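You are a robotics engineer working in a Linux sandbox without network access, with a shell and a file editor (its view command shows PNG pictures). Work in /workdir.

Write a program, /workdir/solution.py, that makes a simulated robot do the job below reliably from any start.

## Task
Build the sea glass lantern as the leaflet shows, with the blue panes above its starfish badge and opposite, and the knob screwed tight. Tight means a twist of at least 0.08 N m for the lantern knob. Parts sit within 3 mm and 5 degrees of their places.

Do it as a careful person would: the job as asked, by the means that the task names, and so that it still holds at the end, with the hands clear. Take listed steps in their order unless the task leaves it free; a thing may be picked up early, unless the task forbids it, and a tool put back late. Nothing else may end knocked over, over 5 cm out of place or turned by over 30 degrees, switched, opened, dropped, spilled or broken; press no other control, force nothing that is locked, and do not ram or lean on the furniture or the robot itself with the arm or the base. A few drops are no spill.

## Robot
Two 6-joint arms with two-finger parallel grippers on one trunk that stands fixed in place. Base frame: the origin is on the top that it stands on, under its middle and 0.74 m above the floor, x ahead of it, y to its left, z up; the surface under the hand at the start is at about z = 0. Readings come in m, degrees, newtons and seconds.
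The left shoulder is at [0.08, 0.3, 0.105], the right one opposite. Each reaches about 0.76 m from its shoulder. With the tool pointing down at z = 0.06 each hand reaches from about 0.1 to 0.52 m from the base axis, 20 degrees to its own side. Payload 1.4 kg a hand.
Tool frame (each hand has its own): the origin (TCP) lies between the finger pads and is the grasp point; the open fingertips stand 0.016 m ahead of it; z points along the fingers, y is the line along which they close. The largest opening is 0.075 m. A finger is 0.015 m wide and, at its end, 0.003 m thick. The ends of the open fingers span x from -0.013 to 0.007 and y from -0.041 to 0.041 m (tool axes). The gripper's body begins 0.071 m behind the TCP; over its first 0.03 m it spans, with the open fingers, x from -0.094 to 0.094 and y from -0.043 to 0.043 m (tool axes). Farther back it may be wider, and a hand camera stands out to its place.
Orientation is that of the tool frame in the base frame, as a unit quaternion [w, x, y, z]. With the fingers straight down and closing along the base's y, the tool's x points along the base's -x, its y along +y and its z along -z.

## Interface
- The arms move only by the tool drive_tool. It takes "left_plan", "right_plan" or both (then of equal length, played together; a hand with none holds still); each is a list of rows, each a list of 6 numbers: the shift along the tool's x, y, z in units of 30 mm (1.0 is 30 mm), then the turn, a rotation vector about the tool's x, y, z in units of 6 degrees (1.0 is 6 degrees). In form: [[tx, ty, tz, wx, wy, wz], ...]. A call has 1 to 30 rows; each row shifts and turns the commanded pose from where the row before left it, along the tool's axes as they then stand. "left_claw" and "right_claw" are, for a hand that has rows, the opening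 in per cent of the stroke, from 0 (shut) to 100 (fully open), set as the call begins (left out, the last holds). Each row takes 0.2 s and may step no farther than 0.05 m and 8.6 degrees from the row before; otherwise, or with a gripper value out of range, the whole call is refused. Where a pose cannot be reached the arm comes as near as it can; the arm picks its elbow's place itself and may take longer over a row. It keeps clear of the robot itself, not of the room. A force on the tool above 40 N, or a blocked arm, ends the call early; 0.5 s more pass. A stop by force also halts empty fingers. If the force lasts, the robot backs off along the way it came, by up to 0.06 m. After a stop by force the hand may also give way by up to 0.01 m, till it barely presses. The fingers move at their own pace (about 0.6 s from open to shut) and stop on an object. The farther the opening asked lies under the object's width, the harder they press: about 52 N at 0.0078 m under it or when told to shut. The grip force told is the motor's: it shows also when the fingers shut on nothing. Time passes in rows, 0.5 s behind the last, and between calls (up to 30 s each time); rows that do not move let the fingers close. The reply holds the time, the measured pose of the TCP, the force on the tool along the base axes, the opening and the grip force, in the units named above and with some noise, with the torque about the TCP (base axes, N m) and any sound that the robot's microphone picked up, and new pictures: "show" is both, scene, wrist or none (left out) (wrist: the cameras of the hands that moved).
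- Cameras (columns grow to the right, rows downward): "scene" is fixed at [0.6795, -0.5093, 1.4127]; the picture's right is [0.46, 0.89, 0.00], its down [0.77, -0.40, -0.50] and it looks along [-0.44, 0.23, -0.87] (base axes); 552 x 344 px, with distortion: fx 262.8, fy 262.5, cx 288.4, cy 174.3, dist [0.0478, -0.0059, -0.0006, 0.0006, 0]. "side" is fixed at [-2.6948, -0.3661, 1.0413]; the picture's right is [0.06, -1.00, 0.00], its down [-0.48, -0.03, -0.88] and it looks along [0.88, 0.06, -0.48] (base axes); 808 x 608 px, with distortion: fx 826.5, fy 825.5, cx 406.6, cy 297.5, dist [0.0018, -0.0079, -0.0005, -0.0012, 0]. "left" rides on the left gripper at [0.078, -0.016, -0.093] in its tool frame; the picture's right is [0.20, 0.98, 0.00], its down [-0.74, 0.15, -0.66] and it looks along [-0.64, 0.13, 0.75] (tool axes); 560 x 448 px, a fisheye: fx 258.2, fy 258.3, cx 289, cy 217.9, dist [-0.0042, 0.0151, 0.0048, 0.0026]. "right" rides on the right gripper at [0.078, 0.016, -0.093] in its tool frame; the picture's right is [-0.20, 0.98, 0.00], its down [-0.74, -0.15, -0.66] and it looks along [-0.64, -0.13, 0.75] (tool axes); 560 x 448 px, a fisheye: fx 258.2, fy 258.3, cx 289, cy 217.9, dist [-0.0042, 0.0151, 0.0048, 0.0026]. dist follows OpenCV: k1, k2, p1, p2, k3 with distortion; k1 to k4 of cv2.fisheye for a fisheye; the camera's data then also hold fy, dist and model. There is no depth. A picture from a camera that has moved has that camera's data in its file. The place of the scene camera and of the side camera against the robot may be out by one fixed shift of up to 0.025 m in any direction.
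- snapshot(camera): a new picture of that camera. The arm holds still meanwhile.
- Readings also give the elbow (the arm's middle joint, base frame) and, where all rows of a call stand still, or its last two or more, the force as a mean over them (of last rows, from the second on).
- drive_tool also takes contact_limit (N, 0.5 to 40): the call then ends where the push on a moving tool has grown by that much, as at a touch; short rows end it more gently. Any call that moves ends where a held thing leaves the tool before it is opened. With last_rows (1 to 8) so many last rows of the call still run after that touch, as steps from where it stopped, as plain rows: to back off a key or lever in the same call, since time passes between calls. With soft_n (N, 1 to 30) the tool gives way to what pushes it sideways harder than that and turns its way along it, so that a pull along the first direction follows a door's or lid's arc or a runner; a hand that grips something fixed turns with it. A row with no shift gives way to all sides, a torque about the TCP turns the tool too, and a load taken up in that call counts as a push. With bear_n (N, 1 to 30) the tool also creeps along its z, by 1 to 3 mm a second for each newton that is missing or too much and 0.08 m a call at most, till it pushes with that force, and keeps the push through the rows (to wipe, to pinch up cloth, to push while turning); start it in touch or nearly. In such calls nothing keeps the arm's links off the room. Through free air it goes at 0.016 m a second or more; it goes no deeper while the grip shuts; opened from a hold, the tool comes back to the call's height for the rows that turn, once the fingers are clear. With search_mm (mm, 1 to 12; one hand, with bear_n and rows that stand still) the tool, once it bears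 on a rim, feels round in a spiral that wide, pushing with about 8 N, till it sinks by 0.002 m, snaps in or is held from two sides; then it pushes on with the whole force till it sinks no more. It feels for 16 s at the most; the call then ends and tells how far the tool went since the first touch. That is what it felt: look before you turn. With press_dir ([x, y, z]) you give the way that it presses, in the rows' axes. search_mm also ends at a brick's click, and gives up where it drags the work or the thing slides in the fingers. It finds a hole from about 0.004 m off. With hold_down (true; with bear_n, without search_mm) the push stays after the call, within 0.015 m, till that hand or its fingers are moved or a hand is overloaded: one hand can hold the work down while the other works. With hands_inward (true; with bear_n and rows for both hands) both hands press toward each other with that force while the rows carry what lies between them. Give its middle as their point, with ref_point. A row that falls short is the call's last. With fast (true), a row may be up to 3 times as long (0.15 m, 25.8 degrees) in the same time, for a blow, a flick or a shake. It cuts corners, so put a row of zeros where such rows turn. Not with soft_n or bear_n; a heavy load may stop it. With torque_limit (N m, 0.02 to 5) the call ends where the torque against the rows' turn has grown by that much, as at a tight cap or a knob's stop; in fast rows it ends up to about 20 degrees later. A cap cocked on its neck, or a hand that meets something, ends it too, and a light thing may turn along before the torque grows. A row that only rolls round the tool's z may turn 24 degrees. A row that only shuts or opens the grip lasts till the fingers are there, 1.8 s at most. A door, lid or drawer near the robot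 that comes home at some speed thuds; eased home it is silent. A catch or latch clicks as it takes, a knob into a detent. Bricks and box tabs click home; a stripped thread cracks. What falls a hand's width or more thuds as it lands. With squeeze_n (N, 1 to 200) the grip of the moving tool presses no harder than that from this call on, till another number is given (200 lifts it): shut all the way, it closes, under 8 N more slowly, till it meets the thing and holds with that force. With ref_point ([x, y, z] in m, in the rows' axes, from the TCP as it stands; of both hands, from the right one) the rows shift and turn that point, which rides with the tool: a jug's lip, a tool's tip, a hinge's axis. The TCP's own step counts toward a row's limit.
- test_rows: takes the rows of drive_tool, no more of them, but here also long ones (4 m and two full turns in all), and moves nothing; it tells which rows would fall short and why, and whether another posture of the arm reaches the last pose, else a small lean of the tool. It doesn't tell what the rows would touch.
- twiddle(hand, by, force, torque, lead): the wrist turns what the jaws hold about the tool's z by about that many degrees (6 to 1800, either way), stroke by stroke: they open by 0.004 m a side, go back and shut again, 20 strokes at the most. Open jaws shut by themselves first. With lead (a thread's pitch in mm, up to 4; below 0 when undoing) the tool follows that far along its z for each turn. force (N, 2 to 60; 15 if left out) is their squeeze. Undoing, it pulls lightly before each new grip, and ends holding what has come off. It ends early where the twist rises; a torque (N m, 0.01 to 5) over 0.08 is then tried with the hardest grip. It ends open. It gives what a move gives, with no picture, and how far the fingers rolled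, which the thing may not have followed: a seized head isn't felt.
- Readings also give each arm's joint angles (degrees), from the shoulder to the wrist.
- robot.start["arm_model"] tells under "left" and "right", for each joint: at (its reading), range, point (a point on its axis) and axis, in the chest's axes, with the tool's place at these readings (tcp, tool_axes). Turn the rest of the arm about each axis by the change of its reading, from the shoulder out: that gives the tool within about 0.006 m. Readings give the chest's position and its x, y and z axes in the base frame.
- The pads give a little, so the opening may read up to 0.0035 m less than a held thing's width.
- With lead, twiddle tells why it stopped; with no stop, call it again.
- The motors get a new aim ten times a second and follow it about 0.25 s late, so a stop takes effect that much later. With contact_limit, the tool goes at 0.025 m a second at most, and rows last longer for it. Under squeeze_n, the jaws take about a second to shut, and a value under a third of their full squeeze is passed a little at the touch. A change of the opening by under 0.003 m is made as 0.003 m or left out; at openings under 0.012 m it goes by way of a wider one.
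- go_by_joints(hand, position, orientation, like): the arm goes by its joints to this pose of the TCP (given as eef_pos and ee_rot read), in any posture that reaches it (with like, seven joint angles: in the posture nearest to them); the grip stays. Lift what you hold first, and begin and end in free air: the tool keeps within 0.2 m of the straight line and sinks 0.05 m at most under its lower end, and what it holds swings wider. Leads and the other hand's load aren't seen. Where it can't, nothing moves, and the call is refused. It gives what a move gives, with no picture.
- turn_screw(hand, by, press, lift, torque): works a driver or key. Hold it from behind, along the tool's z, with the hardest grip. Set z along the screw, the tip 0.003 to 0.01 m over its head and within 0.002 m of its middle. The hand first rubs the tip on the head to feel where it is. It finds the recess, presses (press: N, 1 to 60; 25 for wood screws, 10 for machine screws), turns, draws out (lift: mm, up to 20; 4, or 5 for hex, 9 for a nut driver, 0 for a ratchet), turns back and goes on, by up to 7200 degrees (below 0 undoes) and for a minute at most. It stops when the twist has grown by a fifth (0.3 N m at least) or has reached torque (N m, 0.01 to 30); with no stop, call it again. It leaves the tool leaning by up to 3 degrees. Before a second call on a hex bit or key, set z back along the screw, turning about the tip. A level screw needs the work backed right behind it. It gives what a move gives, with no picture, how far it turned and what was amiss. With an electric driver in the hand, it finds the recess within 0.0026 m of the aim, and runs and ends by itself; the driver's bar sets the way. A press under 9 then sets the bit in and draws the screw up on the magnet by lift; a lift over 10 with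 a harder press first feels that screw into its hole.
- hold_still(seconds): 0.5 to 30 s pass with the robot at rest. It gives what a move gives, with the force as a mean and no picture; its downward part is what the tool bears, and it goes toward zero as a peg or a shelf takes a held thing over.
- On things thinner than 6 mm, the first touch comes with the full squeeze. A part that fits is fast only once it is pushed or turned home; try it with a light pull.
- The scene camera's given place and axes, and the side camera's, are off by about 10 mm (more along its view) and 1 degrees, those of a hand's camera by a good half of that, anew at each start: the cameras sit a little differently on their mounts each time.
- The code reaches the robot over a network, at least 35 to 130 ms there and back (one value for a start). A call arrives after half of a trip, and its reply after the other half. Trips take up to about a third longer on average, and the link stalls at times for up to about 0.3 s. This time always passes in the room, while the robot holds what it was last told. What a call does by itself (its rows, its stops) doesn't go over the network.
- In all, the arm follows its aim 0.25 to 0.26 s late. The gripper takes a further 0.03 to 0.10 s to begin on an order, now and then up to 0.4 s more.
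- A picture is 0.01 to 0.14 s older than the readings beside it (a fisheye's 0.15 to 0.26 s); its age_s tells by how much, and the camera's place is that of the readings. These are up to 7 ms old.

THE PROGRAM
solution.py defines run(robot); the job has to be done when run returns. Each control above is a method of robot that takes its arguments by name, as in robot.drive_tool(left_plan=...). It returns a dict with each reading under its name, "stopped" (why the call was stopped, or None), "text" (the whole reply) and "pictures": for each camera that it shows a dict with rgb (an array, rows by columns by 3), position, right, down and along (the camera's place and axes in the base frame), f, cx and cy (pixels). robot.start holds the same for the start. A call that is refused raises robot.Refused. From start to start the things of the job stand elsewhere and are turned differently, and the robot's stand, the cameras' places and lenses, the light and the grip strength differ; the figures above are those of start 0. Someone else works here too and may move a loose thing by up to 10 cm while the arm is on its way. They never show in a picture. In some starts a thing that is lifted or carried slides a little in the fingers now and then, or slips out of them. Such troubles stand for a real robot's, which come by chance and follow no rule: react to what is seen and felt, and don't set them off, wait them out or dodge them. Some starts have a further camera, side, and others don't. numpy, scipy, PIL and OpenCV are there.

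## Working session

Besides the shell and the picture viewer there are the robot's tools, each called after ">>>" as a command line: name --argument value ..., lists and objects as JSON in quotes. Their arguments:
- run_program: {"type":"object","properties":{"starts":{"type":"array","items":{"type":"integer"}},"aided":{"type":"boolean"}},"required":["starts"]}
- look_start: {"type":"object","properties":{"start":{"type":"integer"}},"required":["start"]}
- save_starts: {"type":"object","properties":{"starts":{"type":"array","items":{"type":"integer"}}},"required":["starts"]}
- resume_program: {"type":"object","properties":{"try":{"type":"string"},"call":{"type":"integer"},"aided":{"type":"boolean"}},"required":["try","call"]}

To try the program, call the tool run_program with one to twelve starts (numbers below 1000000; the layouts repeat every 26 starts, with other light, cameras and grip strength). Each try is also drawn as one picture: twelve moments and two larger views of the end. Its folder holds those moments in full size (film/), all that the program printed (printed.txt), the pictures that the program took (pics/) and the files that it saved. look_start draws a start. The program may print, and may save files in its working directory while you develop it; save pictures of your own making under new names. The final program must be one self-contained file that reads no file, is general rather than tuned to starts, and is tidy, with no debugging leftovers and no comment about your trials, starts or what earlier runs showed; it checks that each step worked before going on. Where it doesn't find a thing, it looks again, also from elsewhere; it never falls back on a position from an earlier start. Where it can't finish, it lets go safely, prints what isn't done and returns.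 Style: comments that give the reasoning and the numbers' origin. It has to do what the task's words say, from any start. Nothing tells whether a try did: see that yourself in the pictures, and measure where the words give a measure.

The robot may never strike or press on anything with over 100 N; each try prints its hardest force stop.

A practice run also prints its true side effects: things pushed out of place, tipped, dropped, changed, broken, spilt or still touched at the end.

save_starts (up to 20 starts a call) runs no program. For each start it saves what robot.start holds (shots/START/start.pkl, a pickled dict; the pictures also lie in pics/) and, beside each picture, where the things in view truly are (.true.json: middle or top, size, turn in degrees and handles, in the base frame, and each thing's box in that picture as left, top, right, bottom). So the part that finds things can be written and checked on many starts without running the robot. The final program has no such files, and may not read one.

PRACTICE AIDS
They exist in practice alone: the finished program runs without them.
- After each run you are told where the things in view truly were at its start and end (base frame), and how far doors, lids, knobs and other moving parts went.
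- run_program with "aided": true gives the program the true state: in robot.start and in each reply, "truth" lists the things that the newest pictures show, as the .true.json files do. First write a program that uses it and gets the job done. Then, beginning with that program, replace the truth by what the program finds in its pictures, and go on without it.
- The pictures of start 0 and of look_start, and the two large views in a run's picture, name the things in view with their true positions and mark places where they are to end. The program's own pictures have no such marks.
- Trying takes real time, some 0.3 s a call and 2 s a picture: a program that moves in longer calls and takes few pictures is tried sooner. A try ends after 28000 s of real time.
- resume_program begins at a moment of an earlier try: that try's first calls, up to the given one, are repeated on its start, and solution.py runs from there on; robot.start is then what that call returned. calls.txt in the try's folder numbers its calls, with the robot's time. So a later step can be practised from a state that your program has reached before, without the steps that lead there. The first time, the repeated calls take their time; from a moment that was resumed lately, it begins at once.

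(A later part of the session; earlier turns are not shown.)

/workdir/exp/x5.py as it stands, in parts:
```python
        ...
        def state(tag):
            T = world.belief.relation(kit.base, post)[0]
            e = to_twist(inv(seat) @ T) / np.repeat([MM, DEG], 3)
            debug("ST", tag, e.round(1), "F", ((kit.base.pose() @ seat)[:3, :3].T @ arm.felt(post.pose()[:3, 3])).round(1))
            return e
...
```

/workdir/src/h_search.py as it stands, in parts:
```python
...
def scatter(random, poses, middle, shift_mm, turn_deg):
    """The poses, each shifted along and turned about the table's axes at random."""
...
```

```bash
cd /workdir; cat src/e_belief.py src/f_chain.py src/g_fit.py
```

```text
# ----------------------------------------------------------------------------------------------
# What is believed: one Kalman filter over the arm's faults and the poses of all things.
# ----------------------------------------------------------------------------------------------

def spread(shift_mm, turn_deg):
    """The covariance of a twist, from standard deviations (one, or one for each axis)."""
    sigma = np.r_[np.ones(3) * shift_mm * MM, np.ones(3) * turn_deg * DEG]
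    return np.diag(sigma ** 2)


class Belief:
    def __init__(self):
        self.cov = np.zeros((0, 0))
        self.members = []

    def add(self, member, cov):
        self.members.append(member)
        self.cov = block_diag(self.cov, cov)
        return slice(len(self.cov) - len(cov), len(self.cov))

    def relation(self, frame, thing):
        """The thing's pose in a frame (None: the table's), and how the state bears on it."""
        if frame is None:
            return thing.pose(), thing.gain()
        T = inv(frame.pose()) @ thing.pose()
        return T, thing.gain() - adjoint(inv(T)) @ frame.gain()

    def learn(self, gain, info, pull):
        """Takes in a measurement of gain @ state, given in information form."""
        PH = self.cov @ gain.T
        K = PH @ np.linalg.inv(np.eye(len(info)) + info @ gain @ PH)
        step = K @ pull
        self.cov -= K @ info @ PH.T
        self.cov = (self.cov + self.cov.T) / 2
        for member in self.members:
            member.nudge(step[member.slot])


class Thing:
    """A pose that rides on a parent (None: the table), with a shape."""

    def __init__(self, belief, name, shape, parent=None, local=np.eye(4), cov=np.zeros((6, 6))):
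        self.belief, self.name, self.shape = belief, name, shape
        self.parent, self.local = parent, local
        self.slot = belief.add(self, cov)

    def nudge(self, step):
        self.local = self.local @ from_twist(step)

    def pose(self):
        return self.local if self.parent is None else self.parent.pose() @ self.local

    def gain(self):
        if self.parent is None:
            H = np.zeros((6, len(self.belief.cov)))
        else:
            H = adjoint(inv(self.local)) @ self.parent.gain()
        H[:, self.slot] += np.eye(6)
        return H

    def put(self, parent, local, cov):
        """Forgets where the thing was."""
        self.parent, self.local = parent, local
        self.belief.cov[self.slot, :] = self.belief.cov[:, self.slot] = 0
        self.loosen(cov)

    def loosen(self, cov):
        self.belief.cov[self.slot, self.slot] += cov

    def turn(self, T):
        """Takes other axes for a thing that looks the same in them."""
        self.local, A, P = self.local @ T, adjoint(inv(T)), self.belief.cov
        P[self.slot, :] = A @ P[self.slot, :]
        P[:, self.slot] = P[:, self.slot] @ A.T

    def hand_over(self, parent):
        """Lets the thing ride on another parent from now on."""
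        self.local, H = self.belief.relation(parent, self)
        self.parent = parent
        P = self.belief.cov
        P[self.slot, :] = H @ P
        P[:, self.slot] = P @ H.T

    def confine(self, frame, local, cov):
        """Learns that the thing lies at `local` in a frame, within cov."""
        T, H = self.belief.relation(frame, self)
        info = np.linalg.inv(cov)
        self.belief.learn(H, info, info @ to_twist(inv(T) @ local))


# ----------------------------------------------------------------------------------------------
# The arm's chain. "Read" joint angles are the motors'; "true" ones include the arm's faults.
# ----------------------------------------------------------------------------------------------

def reading_pose(reply, hand):
    w, x, y, z = reply[hand + "_ee_rot"]
    return pose(reply[hand + "_eef_pos"], Rotation.from_quat([x, y, z, w]).as_matrix())


class Chain:
    def __init__(self, start, hand):
        model, chest = start["arm_model"][hand], np.array(start["chest position"])
        self.hand = hand
        self.used = [k for k, (low, high) in enumerate(model["range"]) if high > low]
        self.zero, self.limits, axes, points = (np.array(model[key], float)[self.used]
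                                                for key in ("at", "range", "axis", "point"))
        self.axes, self.points = unit(axes), points + chest
        self.tool = pose(model["tcp"] + chest,
                         Rotation.from_matrix(np.transpose(model["tool_axes"])).as_matrix())
        self.screws = np.zeros((6, 4, 4))
        self.screws[:, :3, :3] = np.cross(np.eye(3), self.axes[:, None])
        self.screws[:, :3, 3] = np.cross(self.points, self.axes)

    def links(self, q, mount=np.eye(4)):
        """For joint angles (..., 6): the tool's pose, and each joint's point and axis."""
        a = ((q - self.zero) * DEG)[..., None, None]
        T = np.eye(4) + np.sin(a) * self.screws + (1 - np.cos(a)) * (self.screws @ self.screws)
        T[..., 0, :, :] = mount @ T[..., 0, :, :]
        for k in range(1, 6):
            T[..., k, :, :] = T[..., k - 1, :, :] @ T[..., k, :, :]
        points = (T[..., :3, :3] @ self.points[..., None])[..., 0] + T[..., :3, 3]
        return T[..., 5, :, :] @ self.tool, points, (T[..., :3, :3] @ self.axes[..., None])[..., 0]

    def jacobian(self, q, mount=np.eye(4)):
        """The tool's pose, and its shift and turn along the table's axes per degree."""
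        T, points, axes = self.links(q, mount)
        J = np.concatenate([np.cross(axes, T[..., None, :3, 3] - points), axes], -1)
        return T, np.swapaxes(J, -1, -2) * DEG

    def solve(self, targets, q, mount=np.eye(4), limits=None):
        """Joint angles for a stack of poses, from a first guess, and which poses were reached."""
        low, high = (self.limits if limits is None else limits).T
        q = np.broadcast_to(q, (len(targets), 6)).copy()
        scale = np.array([1, 1, 1, 0.2, 0.2, 0.2])      # a turn counts by the hand's length
        active = np.arange(len(q))
        for _ in range(25):
            T, J = self.jacobian(q[active], mount)
            turn = targets[active, :3, :3] @ np.swapaxes(T[:, :3, :3], 1, 2)
            miss = np.c_[targets[active, :3, 3] - T[:, :3, 3], rotvec(turn)] * scale
            far = np.abs(miss).max(1) > 0.02 * MM
            active, miss, J = active[far], miss[far], J[far] * scale[:, None]
            if not len(active):
                break
            Jt = np.swapaxes(J, 1, 2)
            step = np.linalg.solve(Jt @ J + 1e-9 * np.eye(6), Jt @ miss[..., None])[..., 0]
            step *= 25 / np.maximum(np.abs(step).max(1, keepdims=True), 25)
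            q[active] = np.clip(q[active] + step, low, high)
        return q, ~np.isin(np.arange(len(q)), active)

    def read(self, reply):
        """The joint angles, sharpened by the tool's pose, which is told with finer digits."""
        q = np.array(reply[self.hand + "_joint angles"])[self.used]
        T, J = self.jacobian(q)
        told = reading_pose(reply, self.hand)
        miss = np.r_[told[:3, 3] - T[:3, 3], rotvec(told[:3, :3] @ T[:3, :3].T)]
        W = np.linalg.inv(spread(0.1, 0.05))
        return q + np.linalg.solve(J.T @ W @ J + np.eye(6) / 0.05 ** 2, J.T @ W @ miss)


class Tool:
    """The tool's true frame. Its unknowns: the twist of the arm's mount; for each joint an offset,
    a scale error and a sag under gravity; and a rest that changes as the joints move (play)."""
    PLAY = np.array([0.1, 0.1, 0.12, 0.15, 0.15, 0.15])     # degrees

    def __init__(self, belief, chain, q):
        self.belief, self.chain, self.q = belief, chain, q
        self.mount, self.faults = np.eye(4), np.zeros(24)
        self.foot = pose(chain.points[0])
        sigma = np.r_[[1.8] * 6, [0.3] * 6, 0, 0.1, 0.12, 0.4, 0.4, 0, self.PLAY]
        self.slot = belief.add(self, block_diag(spread(3, 0.7), np.diag(sigma ** 2)))
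        self.known = None

    def nudge(self, step):
        self.mount = self.mount @ self.foot @ from_twist(step[:6]) @ inv(self.foot)
        self.faults = self.faults + step[6:]
        self.known = None

    def terms(self, q):
        """What each of a joint's four faults is multiplied with: (..., 4, 6)."""
        T, points, axes = self.chain.links(q)
        # Rough masses: 1 kg at the elbow, 0.6 kg at the wrist, 1.1 kg in the hand.
        masses = [(1.0, points[..., 2, :], 2), (0.6, points[..., 3, :], 3),
                  (1.1, apply(T, (-0.044, 0, -0.12)), 6)]
        torque = sum(9.8 * m * np.cross(axes, at[..., None, :] - points)[..., 2] * (np.arange(6) < n)
                     for m, at, n in masses)
        one = np.ones_like(torque)
        return np.stack([one, (q - self.chain.zero) * DEG, -torque, one], -2)

    def bend(self, q):
        """True minus read joint angles."""
        return (self.terms(q) * self.faults.reshape(4, 6)).sum(-2)

    def stand_at(self, q):
        """The joints now read q. The play is forgotten over some 15 degrees of travel."""
        keep = np.exp(-np.abs(q - self.q) / 15 - np.abs(q - self.q).max() / 60)
        play = slice(self.slot.stop - 6, self.slot.stop)
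        P = self.belief.cov
        P[play, :] *= keep[:, None]
        P[:, play] *= keep
        P[play, play] += np.diag((1 - keep ** 2) * self.PLAY ** 2)
        self.faults[-6:] *= keep
        self.q, self.known = q, None

    def pose_at(self, q):
        return self.chain.links(q + self.bend(q), self.mount)[0]

    def pose(self):
        if self.known is None:
            self.known = self.pose_at(self.q)
        return self.known

    def gain(self):
        T, J = self.chain.jacobian(self.q + self.bend(self.q), self.mount)
        J = block_diag(T[:3, :3].T, T[:3, :3].T) @ J
        H = np.zeros((6, len(self.belief.cov)))
        H[:, self.slot] = np.hstack([adjoint(inv(T) @ self.mount @ self.foot)]
                                    + [J * term for term in self.terms(self.q)])
        return H


# ----------------------------------------------------------------------------------------------
# Fitting a shape's edges to a picture.
# ----------------------------------------------------------------------------------------------

class Outline:
    """The edge points of a shape that a picture shows, with the shape at pose T in the camera's
    axes and `others` (shape, pose) standing in the way."""

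    def __init__(self, picture, shape, T, others):
        eye = inv(T)[:3, 3]
        points, tangents, dark, line = shape.edges(eye)
        X = apply(T, points)
        keep = np.flatnonzero(picture.at(picture.valid, picture.project(X)))
        keep = keep[~shape.hides(eye, points[keep], -0.15 * MM)]
        for other, place in others:
            if len(keep):
                back = inv(place)
                keep = keep[~other.hides(back[:3, 3], apply(back, X[keep]), 0.4 * MM)]
        pixels = picture.project(X[keep])
        # Pixels per metre along each of the shape's axes.
        slope = np.stack([picture.project(X[keep] + 1e-6 * T[:3, k]) - pixels
                          for k in range(3)], 2) / 1e-6
        along = (slope @ tangents[keep, :, None])[..., 0]
        scale = picture.focal[0] / np.linalg.norm(X[keep], axis=1)
        sideways = np.linalg.norm(along, axis=1) > 0.3 * scale      # not seen end on
        keep, slope, along = keep[sideways], slope[sideways], unit(along[sideways])
        self.points, self.tangents, self.line = points[keep], tangents[keep], line[keep]
        self.pixels, self.normals = pixels[sideways], np.c_[-along[:, 1], along[:, 0]]
        across = (self.normals[:, None] @ slope)[:, 0]
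        self.dark = np.sign((across * dark[keep]).sum(1))
        self.slope = np.c_[across, np.cross(self.points, across)]     # pixels per twist
        # The points of one edge share their errors, so a long edge counts as a few points.
        self.weight = (3 / np.maximum(np.bincount(self.line)[self.line], 3)) ** 0.7
        # Two edges side by side blur into one, which lies at neither's place.
        apart = self.pixels[:, None] - self.pixels
        self.crowded = ((self.line[:, None] != self.line)
                        & (np.abs(self.normals @ self.normals.T) > 0.95)
                        & (np.abs(apart @ self.normals[..., None])[..., 0] < 3)
                        & (np.abs(apart @ along[..., None])[..., 0] < 7)).any(1)
        self.blur = np.hypot(np.where(self.crowded, 1.1, 0.5), 0.2 * MM * scale[sideways])


def align(A, peaks, strength, weight, blur, starts, rounds):
    """Finds the step u, a priori normal with unit spread, that brings the edge points (moved by
    A @ u pixels) onto peaks. All starts are drawn toward their nearest peaks, each round with
    less added blur and fewer starts left."""
    u = starts
    for extra, count in rounds:
        width = np.hypot(blur, extra).astype(np.float32)
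        miss = (peaks - (u @ A.T).astype(np.float32)[..., None]) / width[:, None]
        like = strength * np.exp(-0.5 * np.minimum(miss * miss, 50))
        score = np.log(1 + like.max(2) / 0.1) @ weight - 0.5 * (u * u).sum(1)
        best = np.argsort(-score)[:count]
        like = like[best]
        total = like.sum(2) + 1e-12
        aim = (like * peaks).sum(2) / total
        w = weight * total / (total + 0.1) * np.minimum(total * 3, 1) / width ** 2
        info = (A.T * w[:, None]) @ A
        pull = (w * aim) @ A
        u = np.linalg.solve(info + np.eye(6), pull[..., None])[..., 0]
    return u[0], score[best[0]], w[0], aim[0], total[0]


class Fit:
    """The pose near `expected` (covariance cov) at which the shape's edges match the picture.
    match: the share of edge points found; score: the evidence for this pose."""

    def __init__(self, picture, shape, expected, cov, others):
        values, vectors = np.linalg.eigh(cov)
        root = vectors * np.sqrt(np.maximum(values, 0))
        random = np.random.default_rng(0)
        self.shape, self.pose = shape, expected
        self.match = self.score = self.seen = 0.0
        u, share, last = np.zeros(6), 1.0, False
        while True:
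            outline = Outline(picture, shape, self.pose, others)
            if len(outline.pixels) < 6:
                return
            A = outline.slope @ root
            doubt = share * np.percentile(np.linalg.norm(A, axis=1), 80)        # pixels
            peaks, strength = picture.peaks(outline.pixels, outline.normals, outline.dark,
                                            int(np.clip(3 * doubt + 2, 4, 30)))
            starts = u + share * 1.3 * random.normal(size=(int(min(100 * doubt, 700)) + 1, 6))
            starts[0] = u
            rounds = [(doubt / 2, 40), (doubt / 3, 30), (doubt / 5, 15), (doubt / 8, 8),
                      (doubt / 16, 3), (doubt / 16, 1)]
            u, score, w, aim, found = align(A, peaks + (A @ u).astype(np.float32)[:, None], strength,
                                            outline.weight, outline.blur, starts, rounds)
            self.pose = expected @ from_twist(root @ u)
            if last:
                break
            last = doubt < 4
            share *= 0 if last else 0.3
        self.outline, self.step, self.score = outline, root @ u, score
        self.misses = np.where(found > 0.02, aim - A @ u, np.nan)
        self.seen = outline.weight.sum()
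        self.match = np.minimum(found * 3, 1) @ outline.weight / self.seen
        self.info = (outline.slope.T * w) @ outline.slope
        self.pull = (w * aim) @ outline.slope

    def teach(self, belief, gain):
        """Passes the fit on, allowing for faults of the shape, the lens and the linear model."""
        floor = spread(0.12 * self.shape.rough + 0.03 * np.linalg.norm(self.step[:3]) / MM,
                       0.08 * self.shape.rough + 0.03 * np.linalg.norm(self.step[3:]) / DEG)
        soften = np.linalg.inv(np.eye(6) + self.info @ floor)
        belief.learn(gain, soften @ self.info, soften @ self.pull)
```

```bash
cd /workdir; cat src/h_search.py src/i_world.py
```

```text
# ----------------------------------------------------------------------------------------------
# Searching pictures for a shape whose place is not known.
# ----------------------------------------------------------------------------------------------

SMALL = 0.05        # the radius under which a thing counts as small


def sphere_points(count):
    z = 1 - (2 * np.arange(count) + 1) / count
    a = np.arange(count) * np.pi * (3 - 5 ** 0.5)
    return np.c_[np.sqrt(1 - z * z) * np.cos(a), np.sqrt(1 - z * z) * np.sin(a), z]


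class View:
    """A picture made ready for a search: the camera's pose, its colours, and what is not yet
    covered by known things (shape, pose)."""

    def __init__(self, picture, camera, white, covers):
        self.picture, self.back = picture, inv(camera).astype(np.float32)
        self.colours = picture.colours(white)
        self.soft = cv2.GaussianBlur(picture.channels, (0, 0), 1.2)
        steps = np.linalg.norm(np.gradient(self.soft, axis=(0, 1)), axis=(0, 3))
        steps = cv2.dilate(steps * picture.valid, np.ones((25, 25), np.uint8))
        self.busy = steps / (steps + 8)
        self.free = picture.valid.copy()
        for shape, T in covers:
            for hull, _ in shape.solids:
                triangles = hull.points[hull.simplices]
                X = apply(self.back @ T, np.vstack([hull.points, triangles.mean(1),
                                                    *(triangles + triangles[:, [1, 2, 0]]) / 2]))
                X = X[X[:, 2] > 0.1 * np.linalg.norm(X, axis=1)]
                if len(X) > 2:
                    rim = cv2.convexHull(picture.project(X).astype(np.int32))
                    cv2.fillConvexPoly(self.free, rim, 0)

    def agreement(self, X, paints):
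        """For sets of spots in the camera's axes: how well they show their colours, and how much
        that counts, by the share of them that is in sight."""
        pixels = self.picture.project(X.astype(np.float32))
        free = self.picture.at(self.free, pixels)
        x, y = np.moveaxis((pixels * free[..., None]).astype(int), 2, 0)
        return (self.colours[y, x, paints] * free).sum(1) / (free.sum(1) + 1e-6), free.mean(1) ** 2


class Template:
    """What a shape looks like from each side: coloured spots, and edges with the way across."""
    SIDES = sphere_points(160)
    COUNT = 40

    def __init__(self, shape):
        self.shape = shape
        size = (len(self.SIDES), self.COUNT)
        self.made = np.zeros(size[0], bool)
        self.spots, self.edges, self.across = np.zeros((3, *size, 3), np.float32)
        self.paints, self.dark = np.zeros((2, *size), int)

    def make(self, k):
        shape, side, random = self.shape, self.SIDES[k], np.random.default_rng(k)
        eye = shape.middle + 0.35 * side
        points, normals, paints = (a[:600] for a in shape.skin)
        chance = np.maximum(normals @ side, 0) * ~shape.hides(eye, points, -0.15 * MM)
        # Each colour gets its say, however little of it there is.
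        chance /= np.sqrt(np.bincount(paints, chance)[paints] + 1)
        pick = random.choice(len(points), self.COUNT, p=chance / chance.sum())
        self.spots[k], self.paints[k] = points[pick], paints[pick]
        points, tangents, dark, _ = shape.edges(eye)
        across = np.cross(tangents, side)
        seen = np.flatnonzero(~shape.hides(eye, points, -0.15 * MM) & (np.linalg.norm(across, axis=1) > 0.3))
        pick = seen[np.linspace(0, len(seen) - 1, self.COUNT).astype(int)] if len(seen) else 0
        self.edges[k], self.across[k] = points[pick], unit(across[pick])
        self.dark[k] = np.sign((across[pick] * dark[pick]).sum(-1))
        self.made[k] = True

    def rate(self, views, poses, width=None):
        """How well the colours agree, for each pose; with a width, times how much the picture
        changes over that width across the edges."""
        total, weight = np.zeros((2, len(poses)))
        for view in views:
            picture, T = view.picture, view.back @ poses.astype(np.float32)
            middle = apply(T, self.shape.middle)
            side = (-(middle[:, None] @ T[:, :3, :3])[:, 0] @ self.SIDES.T.astype(np.float32)).argmax(1)
            for k in np.unique(side[~self.made[side]]):
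                self.make(k)
            value, share = view.agreement(apply(T, self.spots[side]), self.paints[side])
            if width:
                one, two = (picture.project(apply(T, self.edges[side] + e * self.across[side]))
                            for e in (width, -width))
                both = picture.at(view.free, one) * picture.at(view.free, two)
                change = picture.at(view.soft, one) - picture.at(view.soft, two)
                size = np.linalg.norm(change, axis=2) * (change[..., 0] * self.dark[side] <= 0)
                value *= (both * size / (size + 30)).sum(1) / (both.sum(1) + 4)
            total, weight = total + share * value, weight + share
        return total / (weight + 0.25)


def scatter(random, poses, middle, shift_mm, turn_deg):
    """The poses, each shifted along and turned about the table's axes at random."""
    moved = poses.copy()
    turn = Rotation.from_rotvec(random.normal(size=(len(poses), 3)) * turn_deg * DEG).as_matrix()
    moved[:, :3, :3] = turn @ poses[:, :3, :3]
    moved[:, :3, 3] += apply(poses, middle) - apply(moved, middle) \
        + random.normal(size=(len(poses), 3)) * shift_mm * MM
    return moved


def distinct(poses, scores, shape, count):
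    """The best poses, none of them near a better one."""
    marks = apply(poses, [shape.middle, shape.middle + shape.radius * EZ / 2])
    left, chosen = np.argsort(-scores), []
    while len(left) and len(chosen) < count:
        chosen.append(left[0])
        left = left[np.linalg.norm(marks[left] - marks[left[0]], axis=2).max(1) > shape.radius / 3]
    return poses[chosen], scores[chosen]


def grid_step(shape):
    return float(np.clip(shape.radius / 6, 6 * MM, 16 * MM))


def likely_places(views, shape, rests, grid, count):
    """Sifts a grid of places (rows, columns, 3) with spots taken from all resting poses."""
    random = np.random.default_rng(0)
    points, normals, paints = (a[:400] for a in shape.skin)
    poses = rests[random.integers(len(rests), size=len(points))]
    up = np.argsort(-(poses[:, 2, :3] * normals).sum(1) + random.random(len(points)))[:20]
    spots = (poses[up, :3, :3] @ points[up, :, None])[..., 0] + poses[up, :3, 3]
    places = grid.reshape(-1, 3)
    total, weight = np.zeros((2, len(places)))
    for view in views:
        middles = view.picture.project(apply(view.back, places + spots.mean(0)))
        near = np.flatnonzero(np.abs(middles - view.picture.centre).max(1) < 300)
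        value, share = view.agreement(apply(view.back, places[near, None] + spots), paints[up])
        if shape.radius < SMALL:
            # Walls and glare have pale colours too, but no sharp edges.
            value *= view.picture.at(view.busy, middles[near])
        total[near] += share * value
        weight[near] += share
    score = (total / (weight + 0.25)).reshape(grid.shape[:2]).astype(np.float32)
    if shape.radius < SMALL:
        # No one patch may crowd out the others: only its best place and those around count.
        patch = np.ones((5, 5), np.uint8)
        score = cv2.dilate(score * (score == cv2.dilate(score, np.ones((7, 7), np.uint8))), patch)
    return places[np.argsort(-score.ravel())[:count]]


def search(views, shape, grid, aslant):
    """The likeliest few poses of a shape that rests on one of the grid's places. aslant(poses)
    tells by how many degrees it may lean there."""
    template, random = Template(shape), np.random.default_rng(0)
    step_mm = grid_step(shape) / MM
    step_deg = np.clip(1.3 * grid_step(shape) / shape.radius / DEG, 10, 30)
    rests = np.array([shape.resting(yaw, tilt) for tilt in shape.tilts for yaw in
                      np.arange(0, max(shape.period, 1) if tilt % 180 == 0 else 360, step_deg)])
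    places = likely_places(views, shape, rests, grid, min(1200, 20000 // len(rests)))
    poses = np.tile(rests, (len(places), 1, 1))
    poses[:, :3, 3] += np.repeat(places, len(rests), 0)
    scores = np.concatenate([template.rate(views, part, 0.5 * step_mm * MM)
                             for part in np.array_split(poses, len(poses) // 2000 + 1)])
    seeds = distinct(poses, scores, shape, 24)[0]
    for share in (0.6, 0.5, 0.3, 0.2):
        turns = np.outer(aslant(seeds), (1, 1, 0)) + step_deg * EZ
        poses, turns = (np.repeat(a, 1600 // len(seeds), 0) for a in (seeds, turns))
        poses = scatter(random, poses, shape.middle, share * np.array([step_mm, step_mm, 4]),
                        share * turns).reshape(len(seeds), -1, 4, 4)
        poses[:, 0] = seeds
        width = max(2, 0.7 * share * step_mm) * MM
        scores = template.rate(views, poses.reshape(-1, 4, 4), width).reshape(len(seeds), -1)
        seeds, scores = distinct(poses[np.arange(len(seeds)), scores.argmax(1)], scores.max(1),
                                 shape, max(6, len(seeds) * 2 // 3))
    return seeds, scores


# ----------------------------------------------------------------------------------------------
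# The world as the right hand's camera shows it. The fixed cameras are too far off to help: a
# pixel of theirs is 3 to 5 mm, and the fits have 0.2 mm of play.
# ----------------------------------------------------------------------------------------------

def camera_pose(data):
    axes = np.transpose([data["right"], data["down"], data["along"]])
    return pose(data["position"], Rotation.from_matrix(axes).as_matrix())


def slack(thing, shift_mm, turn_deg):
    """The covariance of a shift, and of a turn about the thing's middle."""
    A = adjoint(shift(*thing.shape.middle))
    return A @ spread(shift_mm, turn_deg) @ A.T


class Shot:
    """A picture, with the joint angles and the hand's shape that go with it."""

    def __init__(self, picture, q, hand):
        self.picture, self.q, self.hand = picture, q, hand


class World:
    def __init__(self, start):
        self.belief = Belief()
        self.chain = Chain(start, "right")
        self.tool = Tool(self.belief, self.chain, self.chain.read(start))
        data = start["pictures"]["right"]
        mount = inv(reading_pose(start, "right")) @ camera_pose(data)
        self.camera = Thing(self.belief, "camera", None, self.tool, mount,
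                            spread(np.array([3.5, 5, 5]), 0.45))
        self.hand = Thing(self.belief, "hand", None, self.tool, cov=spread(0.1, 0.3))
        self.things = []
        self.floors = []                # (thing, half sizes, height) of tops that things stand on
        self.white = (1.03, 1.0, 0.92)  # warm room light, till the base's top tells better
        self.note(start)
        # The fingers show in every picture, and tell how the camera sits on its mount.
        self.track(self.hand, self.shot(start))

    def note(self, reply):
        self.tool.stand_at(self.chain.read(reply))
        self.hand.shape = hand_shape(round(reply["right_grip_width"] / MM, 1))

    def shot(self, reply):
        return Shot(Picture(reply["pictures"]["right"]), self.tool.q, self.hand.shape)

    def add(self, name, shape, *where):
        self.things.append(Thing(self.belief, name, shape, *where))
        return self.things[-1]

    # Following things that are known.

    def standing(self, back, shot, but):
        """The shapes that may hide a thing, with their poses in the camera's axes."""
        hand = inv(self.camera.local) @ self.hand.local
        return [(shot.hand, hand)] * (but is not self.hand) + [
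            (thing.shape, hand @ thing.local if thing.parent is self.hand else back @ thing.pose())
            for thing in self.things if thing is not but]

    def track(self, thing, shot, budged=None):
        """Learns from the thing's edges in a picture. If they match poorly where they are
        expected, it is also tried that the thing has budged, by about this covariance."""
        T, H = self.belief.relation(self.camera, thing)
        cov = H @ self.belief.cov @ H.T
        others = self.standing(inv(self.camera.pose()), shot, thing)
        fit = Fit(shot.picture, thing.shape, T, cov, others)
        if budged is not None and fit.seen > 8 and fit.match < 0.9:
            wide = Fit(shot.picture, thing.shape, T, cov + budged, others)
            if wide.match > max(0.7, fit.match + 0.08) and wide.score > 1.1 * fit.score + 4:
                thing.loosen(budged)
                fit = wide
        if fit.seen > 8 and fit.match > 0.55:
            fit.teach(self.belief, H)
        thing.fit = fit
        return fit

    def observe(self, shot, doubted=()):
        """Follows all things, the best known first, as they pin down the camera for the rest."""
        def doubt(thing):
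            H = self.belief.relation(self.camera, thing)[1]
            return thing in doubted, np.trace((H @ self.belief.cov @ H.T)[3:, 3:]) * thing.shape.rough
        for thing in sorted(self.things, key=doubt):
            self.track(thing, shot, slack(thing, 4, 5) if thing in doubted else None)

    def replay(self, things, shots):
        """Follows these things through earlier pictures."""
        now = self.tool.q
        for shot in shots:
            self.tool.stand_at(shot.q)
            for thing in things:
                self.track(thing, shot)
        self.tool.stand_at(now)

    # Finding things.

    def floor(self, points):
        """The height of the table, board or base under each point."""
        height = np.zeros(len(points))
        for thing, half, top in self.floors:
            inside = (np.abs(apply(inv(thing.pose()), points)[:, :2]) < half).all(1)
            height[inside] = top
        return height

    def view(self, shot, sought=None):
        flat = [thing for thing, _, top in self.floors if top <= BOARD * MM]
        tool = self.tool.pose_at(shot.q)
        covers = [(thing.shape, tool @ thing.local if thing.parent is self.hand else thing.pose())
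                  for thing in self.things if thing is not sought and thing not in flat]
        return View(shot.picture, tool @ self.camera.local, self.white, covers + [(shot.hand, tool)])

    def leaning(self, shape, T, sought):
        """Whether a thing at this pose lies across a step or against another thing."""
        corners = apply(T, shape.corners)
        around = np.vstack([corners + 3 * MM * np.array([x, y, 0]) for x, y in CORNERS])
        if not shape.loose:
            return False
        return np.ptp(self.floor(around)) > 0 or any(
            thing.shape.distance(apply(inv(thing.pose()), corners + (0, 0, 2 * MM))).min() < 0
            for thing in self.things if thing is not sought and thing.shape.radius < 0.1)

    def doubt(self, shape, T, sought, shift_mm):
        """The covariance of a pose that a search has given."""
        A = adjoint(inv(T) @ shift(*apply(T, shape.middle)))
        turn = np.clip(0.25 / shape.radius, 2, 10)
        tilt = turn if self.leaning(shape, T, sought) else 2
        return A @ spread(shift_mm, np.array([tilt, tilt, turn])) @ A.T

    def seek(self, shape, shots, sought=None, near=None, least=0.55):
        """The pose at which the pictures show the shape, anywhere within the arm's reach or near
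        a point, and the pictures in the order of how well they show it; None if they don't."""
        views, step = [self.view(shot, sought) for shot in shots], grid_step(shape)
        if near is None:
            x, y = np.meshgrid(np.arange(-0.1, 0.72, step), np.arange(-0.5, 0.6, step))
        else:
            x, y = np.meshgrid(*[np.arange(-0.13, 0.13, step)] * 2)
        places = np.c_[x.ravel(), y.ravel(), 0 * x.ravel()]
        places[:, :2] += (self.chain.points[0] if near is None else near)[:2]
        places[:, 2] = self.floor(places)

        def aslant(poses):
            return [min(20, 0.7 / shape.radius) if self.leaning(shape, T, sought) else 1.5
                    for T in poses]

        best, found = 0.0, None
        for seed, score in list(zip(*search(views, shape, places.reshape(*x.shape, 3), aslant)))[:6]:
            cov = self.doubt(shape, seed, sought, 3 + shape.radius / (40 * MM))
            fits = [Fit(shot.picture, shape, view.back @ seed, cov,
                        self.standing(view.back, shot, sought)) for shot, view in zip(shots, views)]
            seen = np.array([fit.seen / np.linalg.norm(fit.pose[:3, 3]) for fit in fits]) + 1e-9
            match = seen @ [fit.match for fit in fits] / seen.sum()
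            # Some 40 per cent of the edge points find a step by chance.
            worth = score * match * sum(max(fit.score - 0.6 * fit.seen, 0) for fit in fits) ** 0.5
            debug("  seed", seed[:3, 3].round(3), "tilt %.0f colour %.2f match %.2f worth %.2f" % (angle_between(seed[:3, 2], EZ), score, match, worth))
            if match > least and worth > max(best, 1.0):
                order = np.argsort(-seen * [fit.match for fit in fits])
                best, found = worth, (seed, [shots[k] for k in order])
        return found

    def settle(self, thing):
        """A thing that lies wholly on one top, nearly as it would rest there, does rest there."""
        T, shape = thing.pose(), thing.shape
        tilt = angle_between(T[:3, 2], EZ)
        rest = min(shape.tilts, key=lambda rest: abs(rest - tilt))
        if abs(tilt - rest) > 12 or self.leaning(shape, T, thing):
            return
        middle = apply(T, shape.middle)
        turn = spin(rest - tilt, unit(np.cross(EZ, T[:3, 2])))
        level = shift(*middle) @ turn @ shift(*-middle) @ T
        level[2, 3] -= apply(level, shape.corners)[:, 2].min()
        level[2, 3] += self.floor(middle[None])[0] if shape.loose else 0
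        if abs(level[2, 3] - T[2, 3]) < 8 * MM + 0.2 * shape.radius:
            A = adjoint(inv(level) @ shift(*apply(level, shape.middle)))
            if rest % 180:      # on its side it may still roll, and its shape is known less well
                cov = A @ spread(np.array([500, 500, 0.6]), np.array([2, 2, 200])) @ A.T \
                    + spread(0, np.array([0, 0, 200 * (shape.period == 0)]))
            else:
                cov = A @ spread(np.array([500, 500, 0.2]), np.array([0.1, 0.1, 200])) @ A.T
            thing.confine(None, level, cov)

    def place(self, thing, found, riders=()):
        """Puts a thing where it was found, and refines that with the pictures that show it."""
        T, shots = found
        thing.put(None, T, self.doubt(thing.shape, T, thing, 4 + thing.shape.radius / (8 * MM)))
        self.replay([thing, *riders], shots[:1])
        if not thing.shape.loose:
            self.settle(thing)
        self.replay([thing, *riders], shots[1:])

    def samples(self, thing, points, normal, shots):
        """The pixels at points of one of the thing's faces, in the pictures that show that face,
        and how well they agree with each colour."""
        rgb, colours = [], []
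        for shot in shots:
            view = self.view(shot, thing)
            T = view.back @ thing.pose()
            X = apply(T, points)
            seen = -unit(X) @ T[:3, :3] @ normal > 0.2
            for shape, place in self.standing(view.back, shot, thing):
                seen &= ~shape.hides(inv(place)[:3, 3], apply(inv(place), X), 2 * MM)
            pixels = shot.picture.project(X[seen])
            pixels = pixels[shot.picture.at(shot.picture.valid, pixels) > 0]
            rgb.append(shot.picture.at(shot.picture.rgb, pixels))
            colours.append(shot.picture.at(view.colours, pixels))
        return np.vstack(rgb), dict(zip(COLOURS, np.vstack(colours).T))
```

```bash
cd /workdir; cat src/j_plan.py src/l_kit.py src/z_debug.py
```

```text
# ----------------------------------------------------------------------------------------------
# Planning. The arm does not keep clear of the room by itself.
# ----------------------------------------------------------------------------------------------

def thin(points, cell):
    return points[np.unique(np.floor(points / cell), axis=0, return_index=True)[1]]


@lru_cache(None)
def hand_probe(opening):
    """Balls (x, y, z, radius) in the tool's axes that cover the hand; coarser far from the tips."""
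    shape = hand_shape(opening)
    points = np.vstack([shape.corners, shape.points, shape.skin[0]])
    zones = ((-20, 20, 5, 0), (-62.5, -20, 11, 2), (-200, -62.5, 20, 7))
    balls = []
    for low, high, cell, radius in zones:
        own = thin(points[(points[:, 2] >= low * MM) & (points[:, 2] < high * MM)], cell * MM)
        balls.append(np.c_[own, np.full(len(own), radius * MM)])
    camera = [(86, 18, -102, 30), (55, 10, -100, 22), (25, 5, -92, 20)]
    return np.vstack(balls + [np.array(camera) * MM])


class Planner:
    def __init__(self, world, start):
        self.world, self.chain, self.tool = world, world.chain, world.tool
        # Room is left for corrections, and the elbow stays off its stretch (at 14 degrees).
        self.limits = self.chain.limits + (2.5, -2.5)
        self.limits[2, 0] = 24
        self.limits[4] = 15, 165
        mast = Shape()
        mast.drum((45, 0), (45, 110))
        mast.drum((30, 0), (30, 900))
        other = Shape()
        other.block((-115, 115), (-65, 65), (-260, 25))
        self.fixed = [(mast.finish(), np.eye(4)), (other.finish(), reading_pose(start, "left"))]
        random = np.random.default_rng(0)
        self.resorts = self.solve(np.array([
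            self.stance(*random.uniform((-60, 0.18, 0.17, 10, -30), (90, 0.42, 0.33, 60, 30)))
            for _ in range(300)]))
        self.resorts = self.resorts[0][self.resorts[1]]

    def stance(self, azimuth, reach, height, tilt, roll):
        """A tool pose about the arm's first axis, with the fingers leaning outward by tilt."""
        return shift(*self.chain.points[0, :2]) @ spin(azimuth) @ shift(reach, 0, height) \
            @ spin(180 - tilt, EY) @ spin(roll)

    def solve(self, targets, guess=None, leeway=0.0):
        """The joint readings that put the true tool at each pose, and which poses it reaches."""
        if guess is None:
            guess = np.tile([0.0, 25, 80, 50, 90, 0], (len(targets), 1))
            away = apply(targets, (-0.044, 0, -0.17)) - self.chain.points[0]
            guess[:, 0] = np.arctan2(away[:, 1], away[:, 0]) / DEG
        q, reached = self.chain.solve(targets, guess, self.tool.mount, self.limits + (-8, 8))
        q = q - self.tool.bend(q - self.tool.bend(q))
        return q, reached & (self.spare(q) > -leeway)

    def spare(self, q):
        """How far the joints are from their limits, in degrees."""
        return np.minimum(q - self.limits[:, 0], self.limits[:, 1] - q).min(-1)

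    def obstacles(self, ignore=()):
        return self.fixed + [(thing.shape, thing.pose()) for thing in self.world.things
                             if thing.parent is not self.world.hand and thing not in ignore]

    def clearance(self, q, opening, obstacles, load=None):
        """For each row of q, how far the arm stays from the table and the obstacles, up to
        30 mm. The load is a shape with its pose in the hand."""
        T, joints, _ = self.chain.links(q + self.tool.bend(q), self.tool.mount)
        balls = hand_probe(round(opening / MM))
        if load is not None:
            points = apply(load[1], load[0].cloud)
            balls = np.vstack([balls, np.c_[points, np.zeros(len(points))]])
        # The wrist's two motors and the forearm.
        links = [joints[:, 4]] + [joints[:, 3] + s * (joints[:, 2] - joints[:, 3])
                                  for s in np.linspace(0, 1, 6)]
        points = np.concatenate([apply(T, balls[:, :3]), np.stack(links, 1)], 1).astype(np.float32)
        radii = np.r_[balls[:, 3], [0.05] * len(links)].astype(np.float32)
        lows = points[..., 2] - radii
        room = np.minimum(lows.min(1), 30 * MM)
        for shape, place in obstacles:
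            corners = apply(place, shape.corners)
            rows, columns = np.nonzero(lows < corners[:, 2].max() + 30 * MM)
            own = apply(inv(place).astype(np.float32), points[rows, columns])
            box = np.maximum(shape.low - own, own - shape.high).max(1) - radii[columns]
            near = box < room[rows]
            if near.any():
                gap = np.maximum(shape.distance(own[near]) - radii[columns[near]], box[near])
                np.minimum.at(room, rows[near], gap)
        return room

    def line(self, a, b, degrees=2.0):
        return np.linspace(a, b, int(np.abs(b - a).max() / degrees) + 2)

    def path(self, start, goal, opening, load=None, margin=15 * MM):
        """Joint angles to go through, along straight lines in joint space; None if none is free.
        Near its ends a way needs only as much room as the ends have themselves."""
        obstacles = self.obstacles()
        ends = np.array([start, goal])
        tips = self.tool.pose_at(ends)[:, :3, 3]
        at_ends = self.clearance(ends, opening, obstacles, load)

        def free(a, b):
            way = self.line(a, b)
            far = np.linalg.norm(self.tool.pose_at(way)[:, None, :3, 3] - tips, axis=2)
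            need = np.minimum((at_ends - 0.5 * MM + 0.1 * far).min(1), margin)
            return all((self.clearance(way[part], opening, obstacles, load) >= need[part]).all()
                       for part in (slice(2, None, 4), slice(None)) if len(way[part]))

        if free(start, goal):
            return [goal]
        # Otherwise by way of poses above the ends, or of the resorts high over the table.
        above = np.array([shift(z=up) @ T @ spin(lean, EY) @ shift(z=-back)
                          for T in self.tool.pose_at(ends) for up in (0.02, 0.05, 0.09, 0.14)
                          for lean in (0, -15, -30) for back in (0, 0.04)])
        above, reached = self.solve(above)
        nodes = np.vstack([above[reached], self.resorts])
        nodes = nodes[self.clearance(nodes, opening, obstacles, load) > 0.6 * margin]
        nodes = np.vstack([ends, nodes])
        weights = np.array([1, 1, 1, 0.7, 0.6, 0.4])
        lengths = np.linalg.norm((nodes[:, None] - nodes) * weights, axis=2) + 8
        lengths[0, 1] = lengths[1, 0] = 0
        passed = set()
        for _ in range(250):
            before = dijkstra(lengths, indices=0, return_predecessors=True)[1]
            if before[1] < 0:
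                break
            route = [1]
            while route[0]:
                route.insert(0, before[route[0]])
            for a, b in zip(route, route[1:]):
                if (a, b) not in passed and not free(nodes[a], nodes[b]):
                    lengths[a, b] = lengths[b, a] = 0
                    break
                passed.add((a, b))
            else:
                return list(nodes[route[1:]])
        return None


# ----------------------------------------------------------------------------------------------
# Finding the kit.
# ----------------------------------------------------------------------------------------------

# Stances (azimuth, reach, height, tilt, roll) from which the camera sees all that the arm can
# reach. They lie high over the tallest part, so they are safe before anything has been seen.
SURVEY = [(-15, 0.22, 0.18, 12, 0), (25, 0.24, 0.18, 12, 0), (65, 0.22, 0.18, 12, 0),
          (45, 0.33, 0.21, 28, 20), (15, 0.33, 0.21, 28, 0), (-10, 0.38, 0.21, 28, -20)]
SECOND_SURVEY = [(-45, 0.28, 0.2, 22, 0), (0, 0.3, 0.2, 22, 25), (35, 0.17, 0.17, 5, 0),
                 (85, 0.2, 0.18, 12, 0), (65, 0.33, 0.21, 28, 0), (-25, 0.42, 0.22, 35, 0)]


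class Kit:
    """The things on the bench. The base's axes are turned so that its badge faces along -y."""

    def __init__(self, world, arm):
        self.world, self.arm = world, arm
        self.shots, self.surveys = [], [SURVEY, SECOND_SURVEY]
        self.survey()
        self.base = self.insist("base", self.find_base)
        self.insist("starfish badge", self.find_badge)
        self.find("leaflet", leaflet_shape(), needed=False)
        # Large things first: once known, they are masked out in the search for the others.
        self.roof = self.find("roof", roof_shape())
        self.frame = self.find("top frame", frame_shape())
        self.panes = self.find_board("pane", PANE_RACKS, pane_shape("glass"), PANE_SEATS)
        self.posts = self.find_board("post", POST_RACKS, post_shape(), POST_SEATS)
        self.holder = self.find("candle holder", holder_shape())
        self.candle = self.find("candle", candle_shape())
        self.knob = self.find("knob", knob_shape())
        for thing in (self.roof, self.frame, self.holder, self.candle, self.knob):
            world.settle(thing)
        self.sort_panes()

    def survey(self):
        arm, planner = self.arm, self.arm.planner
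        stances = np.array([planner.stance(*stance) for stance in self.surveys.pop(0)])
        route = planner.solve(stances)[0]
        if not self.shots:
            # Up first, then round.
            rise = planner.stance(arm.tool.q[0], 0.26, 0.185, 15, 0)
            arm.follow(planner.solve(rise[None])[0], rest=0, right_claw=arm.claw(8 * MM))
        for q in route:
            arm.travel(q, rest=3, show="wrist")
            self.shots.append(arm.look())

    def insist(self, name, attempt, needed=True):
        """What the attempt finds in the pictures so far, or else in more from elsewhere."""
        while True:
            found = attempt()
            if found or (not self.surveys and not needed):
                return found
            if not self.surveys:
                raise Trouble("the %s is not to be seen" % name)
            self.survey()

    def find_base(self):
        # Till the base has shown how the arm errs, the pictures are too far apart to be joined.
        world, shape = self.world, base_shape()
        for shot in self.shots[1:] + self.shots[:1]:
            found = world.seek(shape, [shot], least=0.8)
            if found:
                base = world.add("base", shape)
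                order = sorted(self.shots, key=lambda other: np.abs(other.q - shot.q).sum())
                world.place(base, (found[0], order))
                world.floors.append((base, (68 * MM, 68 * MM), DECK * MM))
                spots = MM * np.array([(x, y, DECK) for x in (-55, -35, 0, 35, 55) for y in (-36, 36)])
                white = np.median(world.samples(base, spots, EZ, self.shots)[0], 0)
                world.white = white / white[1]
                return base
        return None

    def find_badge(self):
        """The badge is a blue plate, 40 mm wide, round the starfish in the middle of one side."""
        spots = MM * np.array([(x, -68, z) for x in (-15, -11, 11, 15) for z in (19, 23, 27)])
        for turn in (spin(90 * k) for k in range(4)):
            blue = self.world.samples(self.base, apply(turn, spots), -turn[:3, 1], self.shots)[1]["blue"]
            if blue.sum() > 0.4 * (len(blue) + 5):
                self.base.turn(turn)
                return True
        return False

    def find(self, name, shape, needed=True):
        found = self.insist(name, lambda: self.world.seek(shape, self.shots), needed)
        if found:
            thing = self.world.add(name, shape)
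            self.world.place(thing, found)
            return thing
        return None

    def find_board(self, name, racks, shape, seats):
        """A board is sought together with the four parts that stand in its racks."""
        world = self.world
        found = self.insist(name + " board",
                            lambda: world.seek(board_shape(racks, shape, seats), self.shots))
        board = world.add(name + " board", board_shape(racks))
        parts = [world.add(name, shape, board, seat, spread(np.array([1.5, 0.7, 0.3]), 1))
                 for seat in seats]
        world.place(board, found, parts)
        world.floors.append((board, (130 * MM, 120 * MM), BOARD * MM))
        return parts

    def sort_panes(self):
        spots = MM * np.array([(x, 0, z) for x in range(-32, 33, 8) for z in range(30, 88, 8)])
        blueness = []
        for pane in self.panes:
            faces = [self.world.samples(pane, spots, side * EY, self.shots)[1] for side in (-1, 1)]
            blue, green = (sum(face[colour].sum() for face in faces) for colour in ("blue", "green"))
            blueness.append((blue + 1) / (blue + green + 2))
        debug("blueness", np.round(blueness, 2))
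        for rank, k in enumerate(np.argsort(blueness)):
            colour = "green" if rank < 2 else "blue"
            self.panes[k].name, self.panes[k].shape = colour + " pane", pane_shape(colour)


import time as _time
np.set_printoptions(precision=2, suppress=True, linewidth=200)
_log = open("log.txt", "a")
_count = [0, 0]


def debug(*a):
    print(*a, file=_log, flush=True)


def debug_call(arm, rows, options):
    r = arm.reply
    _count[0] += 1
    print(_count[0], r["time"], *arm.tool.q.round(3), *arm.aim.round(3), *r.get("right_mean force", r["right_ft_force"]), *r["right_torque"], file=open("state.txt", "a"))
    text = [l for l in r["text"].split("\n") if l and not l.startswith(("left_", "right_", "chest", "time", "right joints", "left joints", "stops so"))]
    debug("  #%d t%.0f rows %d" % (_count[0], r["time"], len(rows)), " ".join("%s=%s" % (k[:7], v if not isinstance(v, float) else round(v, 1)) for k, v in options.items() if k not in ("show", "press_dir")),
          "F", np.array(r.get("right_mean force", r["right_ft_force"])).round(0), "w %.1f/%.0f" % (r["right_grip_width"] * 1e3, r["right_gripper_force"]), "dq", (arm.tool.q - arm.aim).round(1), " | ".join(dict.fromkeys(text))[:130])


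def debug_look(arm, shot):
    _count[1] += 1
    im = cv2.resize(shot.picture.rgb[..., ::-1].astype("u1"), None, fx=2, fy=2, interpolation=cv2.INTER_CUBIC)
    line = ""
    for t in arm.world.things:
        f = t.fit
        if f.seen > 8:
            line += " %s %.2f" % (t.name.split()[-1][:5], f.match) + ("(%.1f)" % (np.linalg.norm(f.step[:3]) * 1e3) if np.linalg.norm(f.step[:3]) > 0.001 else "")
        if hasattr(f, "outline"):
            for p, m in zip(f.outline.pixels, f.misses):
                cv2.circle(im, tuple(((p + 0.5) * 32 - 8).astype(int)), 16, (0, 255, 0) if abs(m) < 1 else (0, 0, 255), -1, cv2.LINE_AA, 4)
    cv2.imwrite("L%03d.jpg" % _count[1], im)
    debug("   L%d" % _count[1], line)
    import pickle
    pickle.dump(dict(call=_count[0], q=shot.q, camera=arm.world.camera.pose(), mount=arm.world.camera.local, opening=arm.opening, truth=arm.reply.get("truth"),
                     data={k: (np.asarray(v, "u1") if k == "rgb" else v) for k, v in arm.reply["pictures"]["right"].items()},
                     things=[(t.name, t.pose()) for t in arm.world.things]), open("L%03d.pkl" % _count[1], "wb"))


def debug_trail(arm, move, pace):
    print(_count[0], pace, *move.round(2), *(arm.tool.q - arm.aim).round(3), *arm.tool.q.round(1), *(arm.lead - arm.droop).round(3), file=open("trail.txt", "a"))


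def debug_save(job, name):
    import pickle
    class P(pickle.Pickler):
        def persistent_id(self, o):
            if o is job.arm.robot:
                return "robot"
            if isinstance(o, type) and globals().get(o.__name__) is o and o.__module__ == __name__:
                return o.__name__
        def reducer_override(self, o):
            if not isinstance(o, type) and type(o).__module__ == __name__ and not isinstance(o, Exception):
                return object.__new__, (type(o),), o.__dict__
            return NotImplemented
    P(open("ck_%s.pkl" % name, "wb")).dump((job, _count))
    debug("CHECKPOINT", name, "call", _count[0])


def debug_load(robot, path):
    import pickle
    class U(pickle.Unpickler):
        def persistent_load(self, k):
            return robot if k == "robot" else globals()[k]
    job, _count[:] = U(open(path, "rb")).load()
    debug("RESUMED", path, "dq", job.world.chain.read(robot.start) - job.world.tool.q)
    return job
```

```bash
cd /workdir; cat > t9.py <<'E'
import numpy as np, matplotlib
matplotlib.use("Agg")
import matplotlib.pyplot as plt
d=np.loadtxt("runs/013_start1/state.txt")
q=d[:,2:8]; a=d[:,8:14]
fig,ax=plt.subplots(2,3,figsize=(15,9))
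for j in range(3):
    da=np.diff(a[:,j]); e0=(a[1:,j]-q[:-1,j]); e1=(a[1:,j]-q[1:,j])
    m=np.abs(da)<1.0
    ax[0,j].scatter(e0[m],e1[m],s=8,c=np.arange(m.sum())); ax[0,j].grid(); ax[0,j].set_xlim(-1,1); ax[0,j].set_ylim(-.5,.5)
for j in range(3,6):
    da=np.diff(a[:,j]); e0=(a[1:,j]-q[:-1,j]); e1=(a[1:,j]-q[1:,j])
    ax[1,j-3].scatter(e0,e1,s=8,c=np.arange(len(e0))); ax[1,j-3].grid(); ax[1,j-3].set_xlim(-3,3); ax[1,j-3].set_ylim(-1.5,1.5)
plt.tight_layout(); plt.savefig("v/a.png",dpi=70)
E
python t9.py 2>&1 | tail -3
```

```text
  File "/workdir/t9.py", line 1, in <module>
    import numpy as np, matplotlib
ModuleNotFoundError: No module named 'matplotlib'
```

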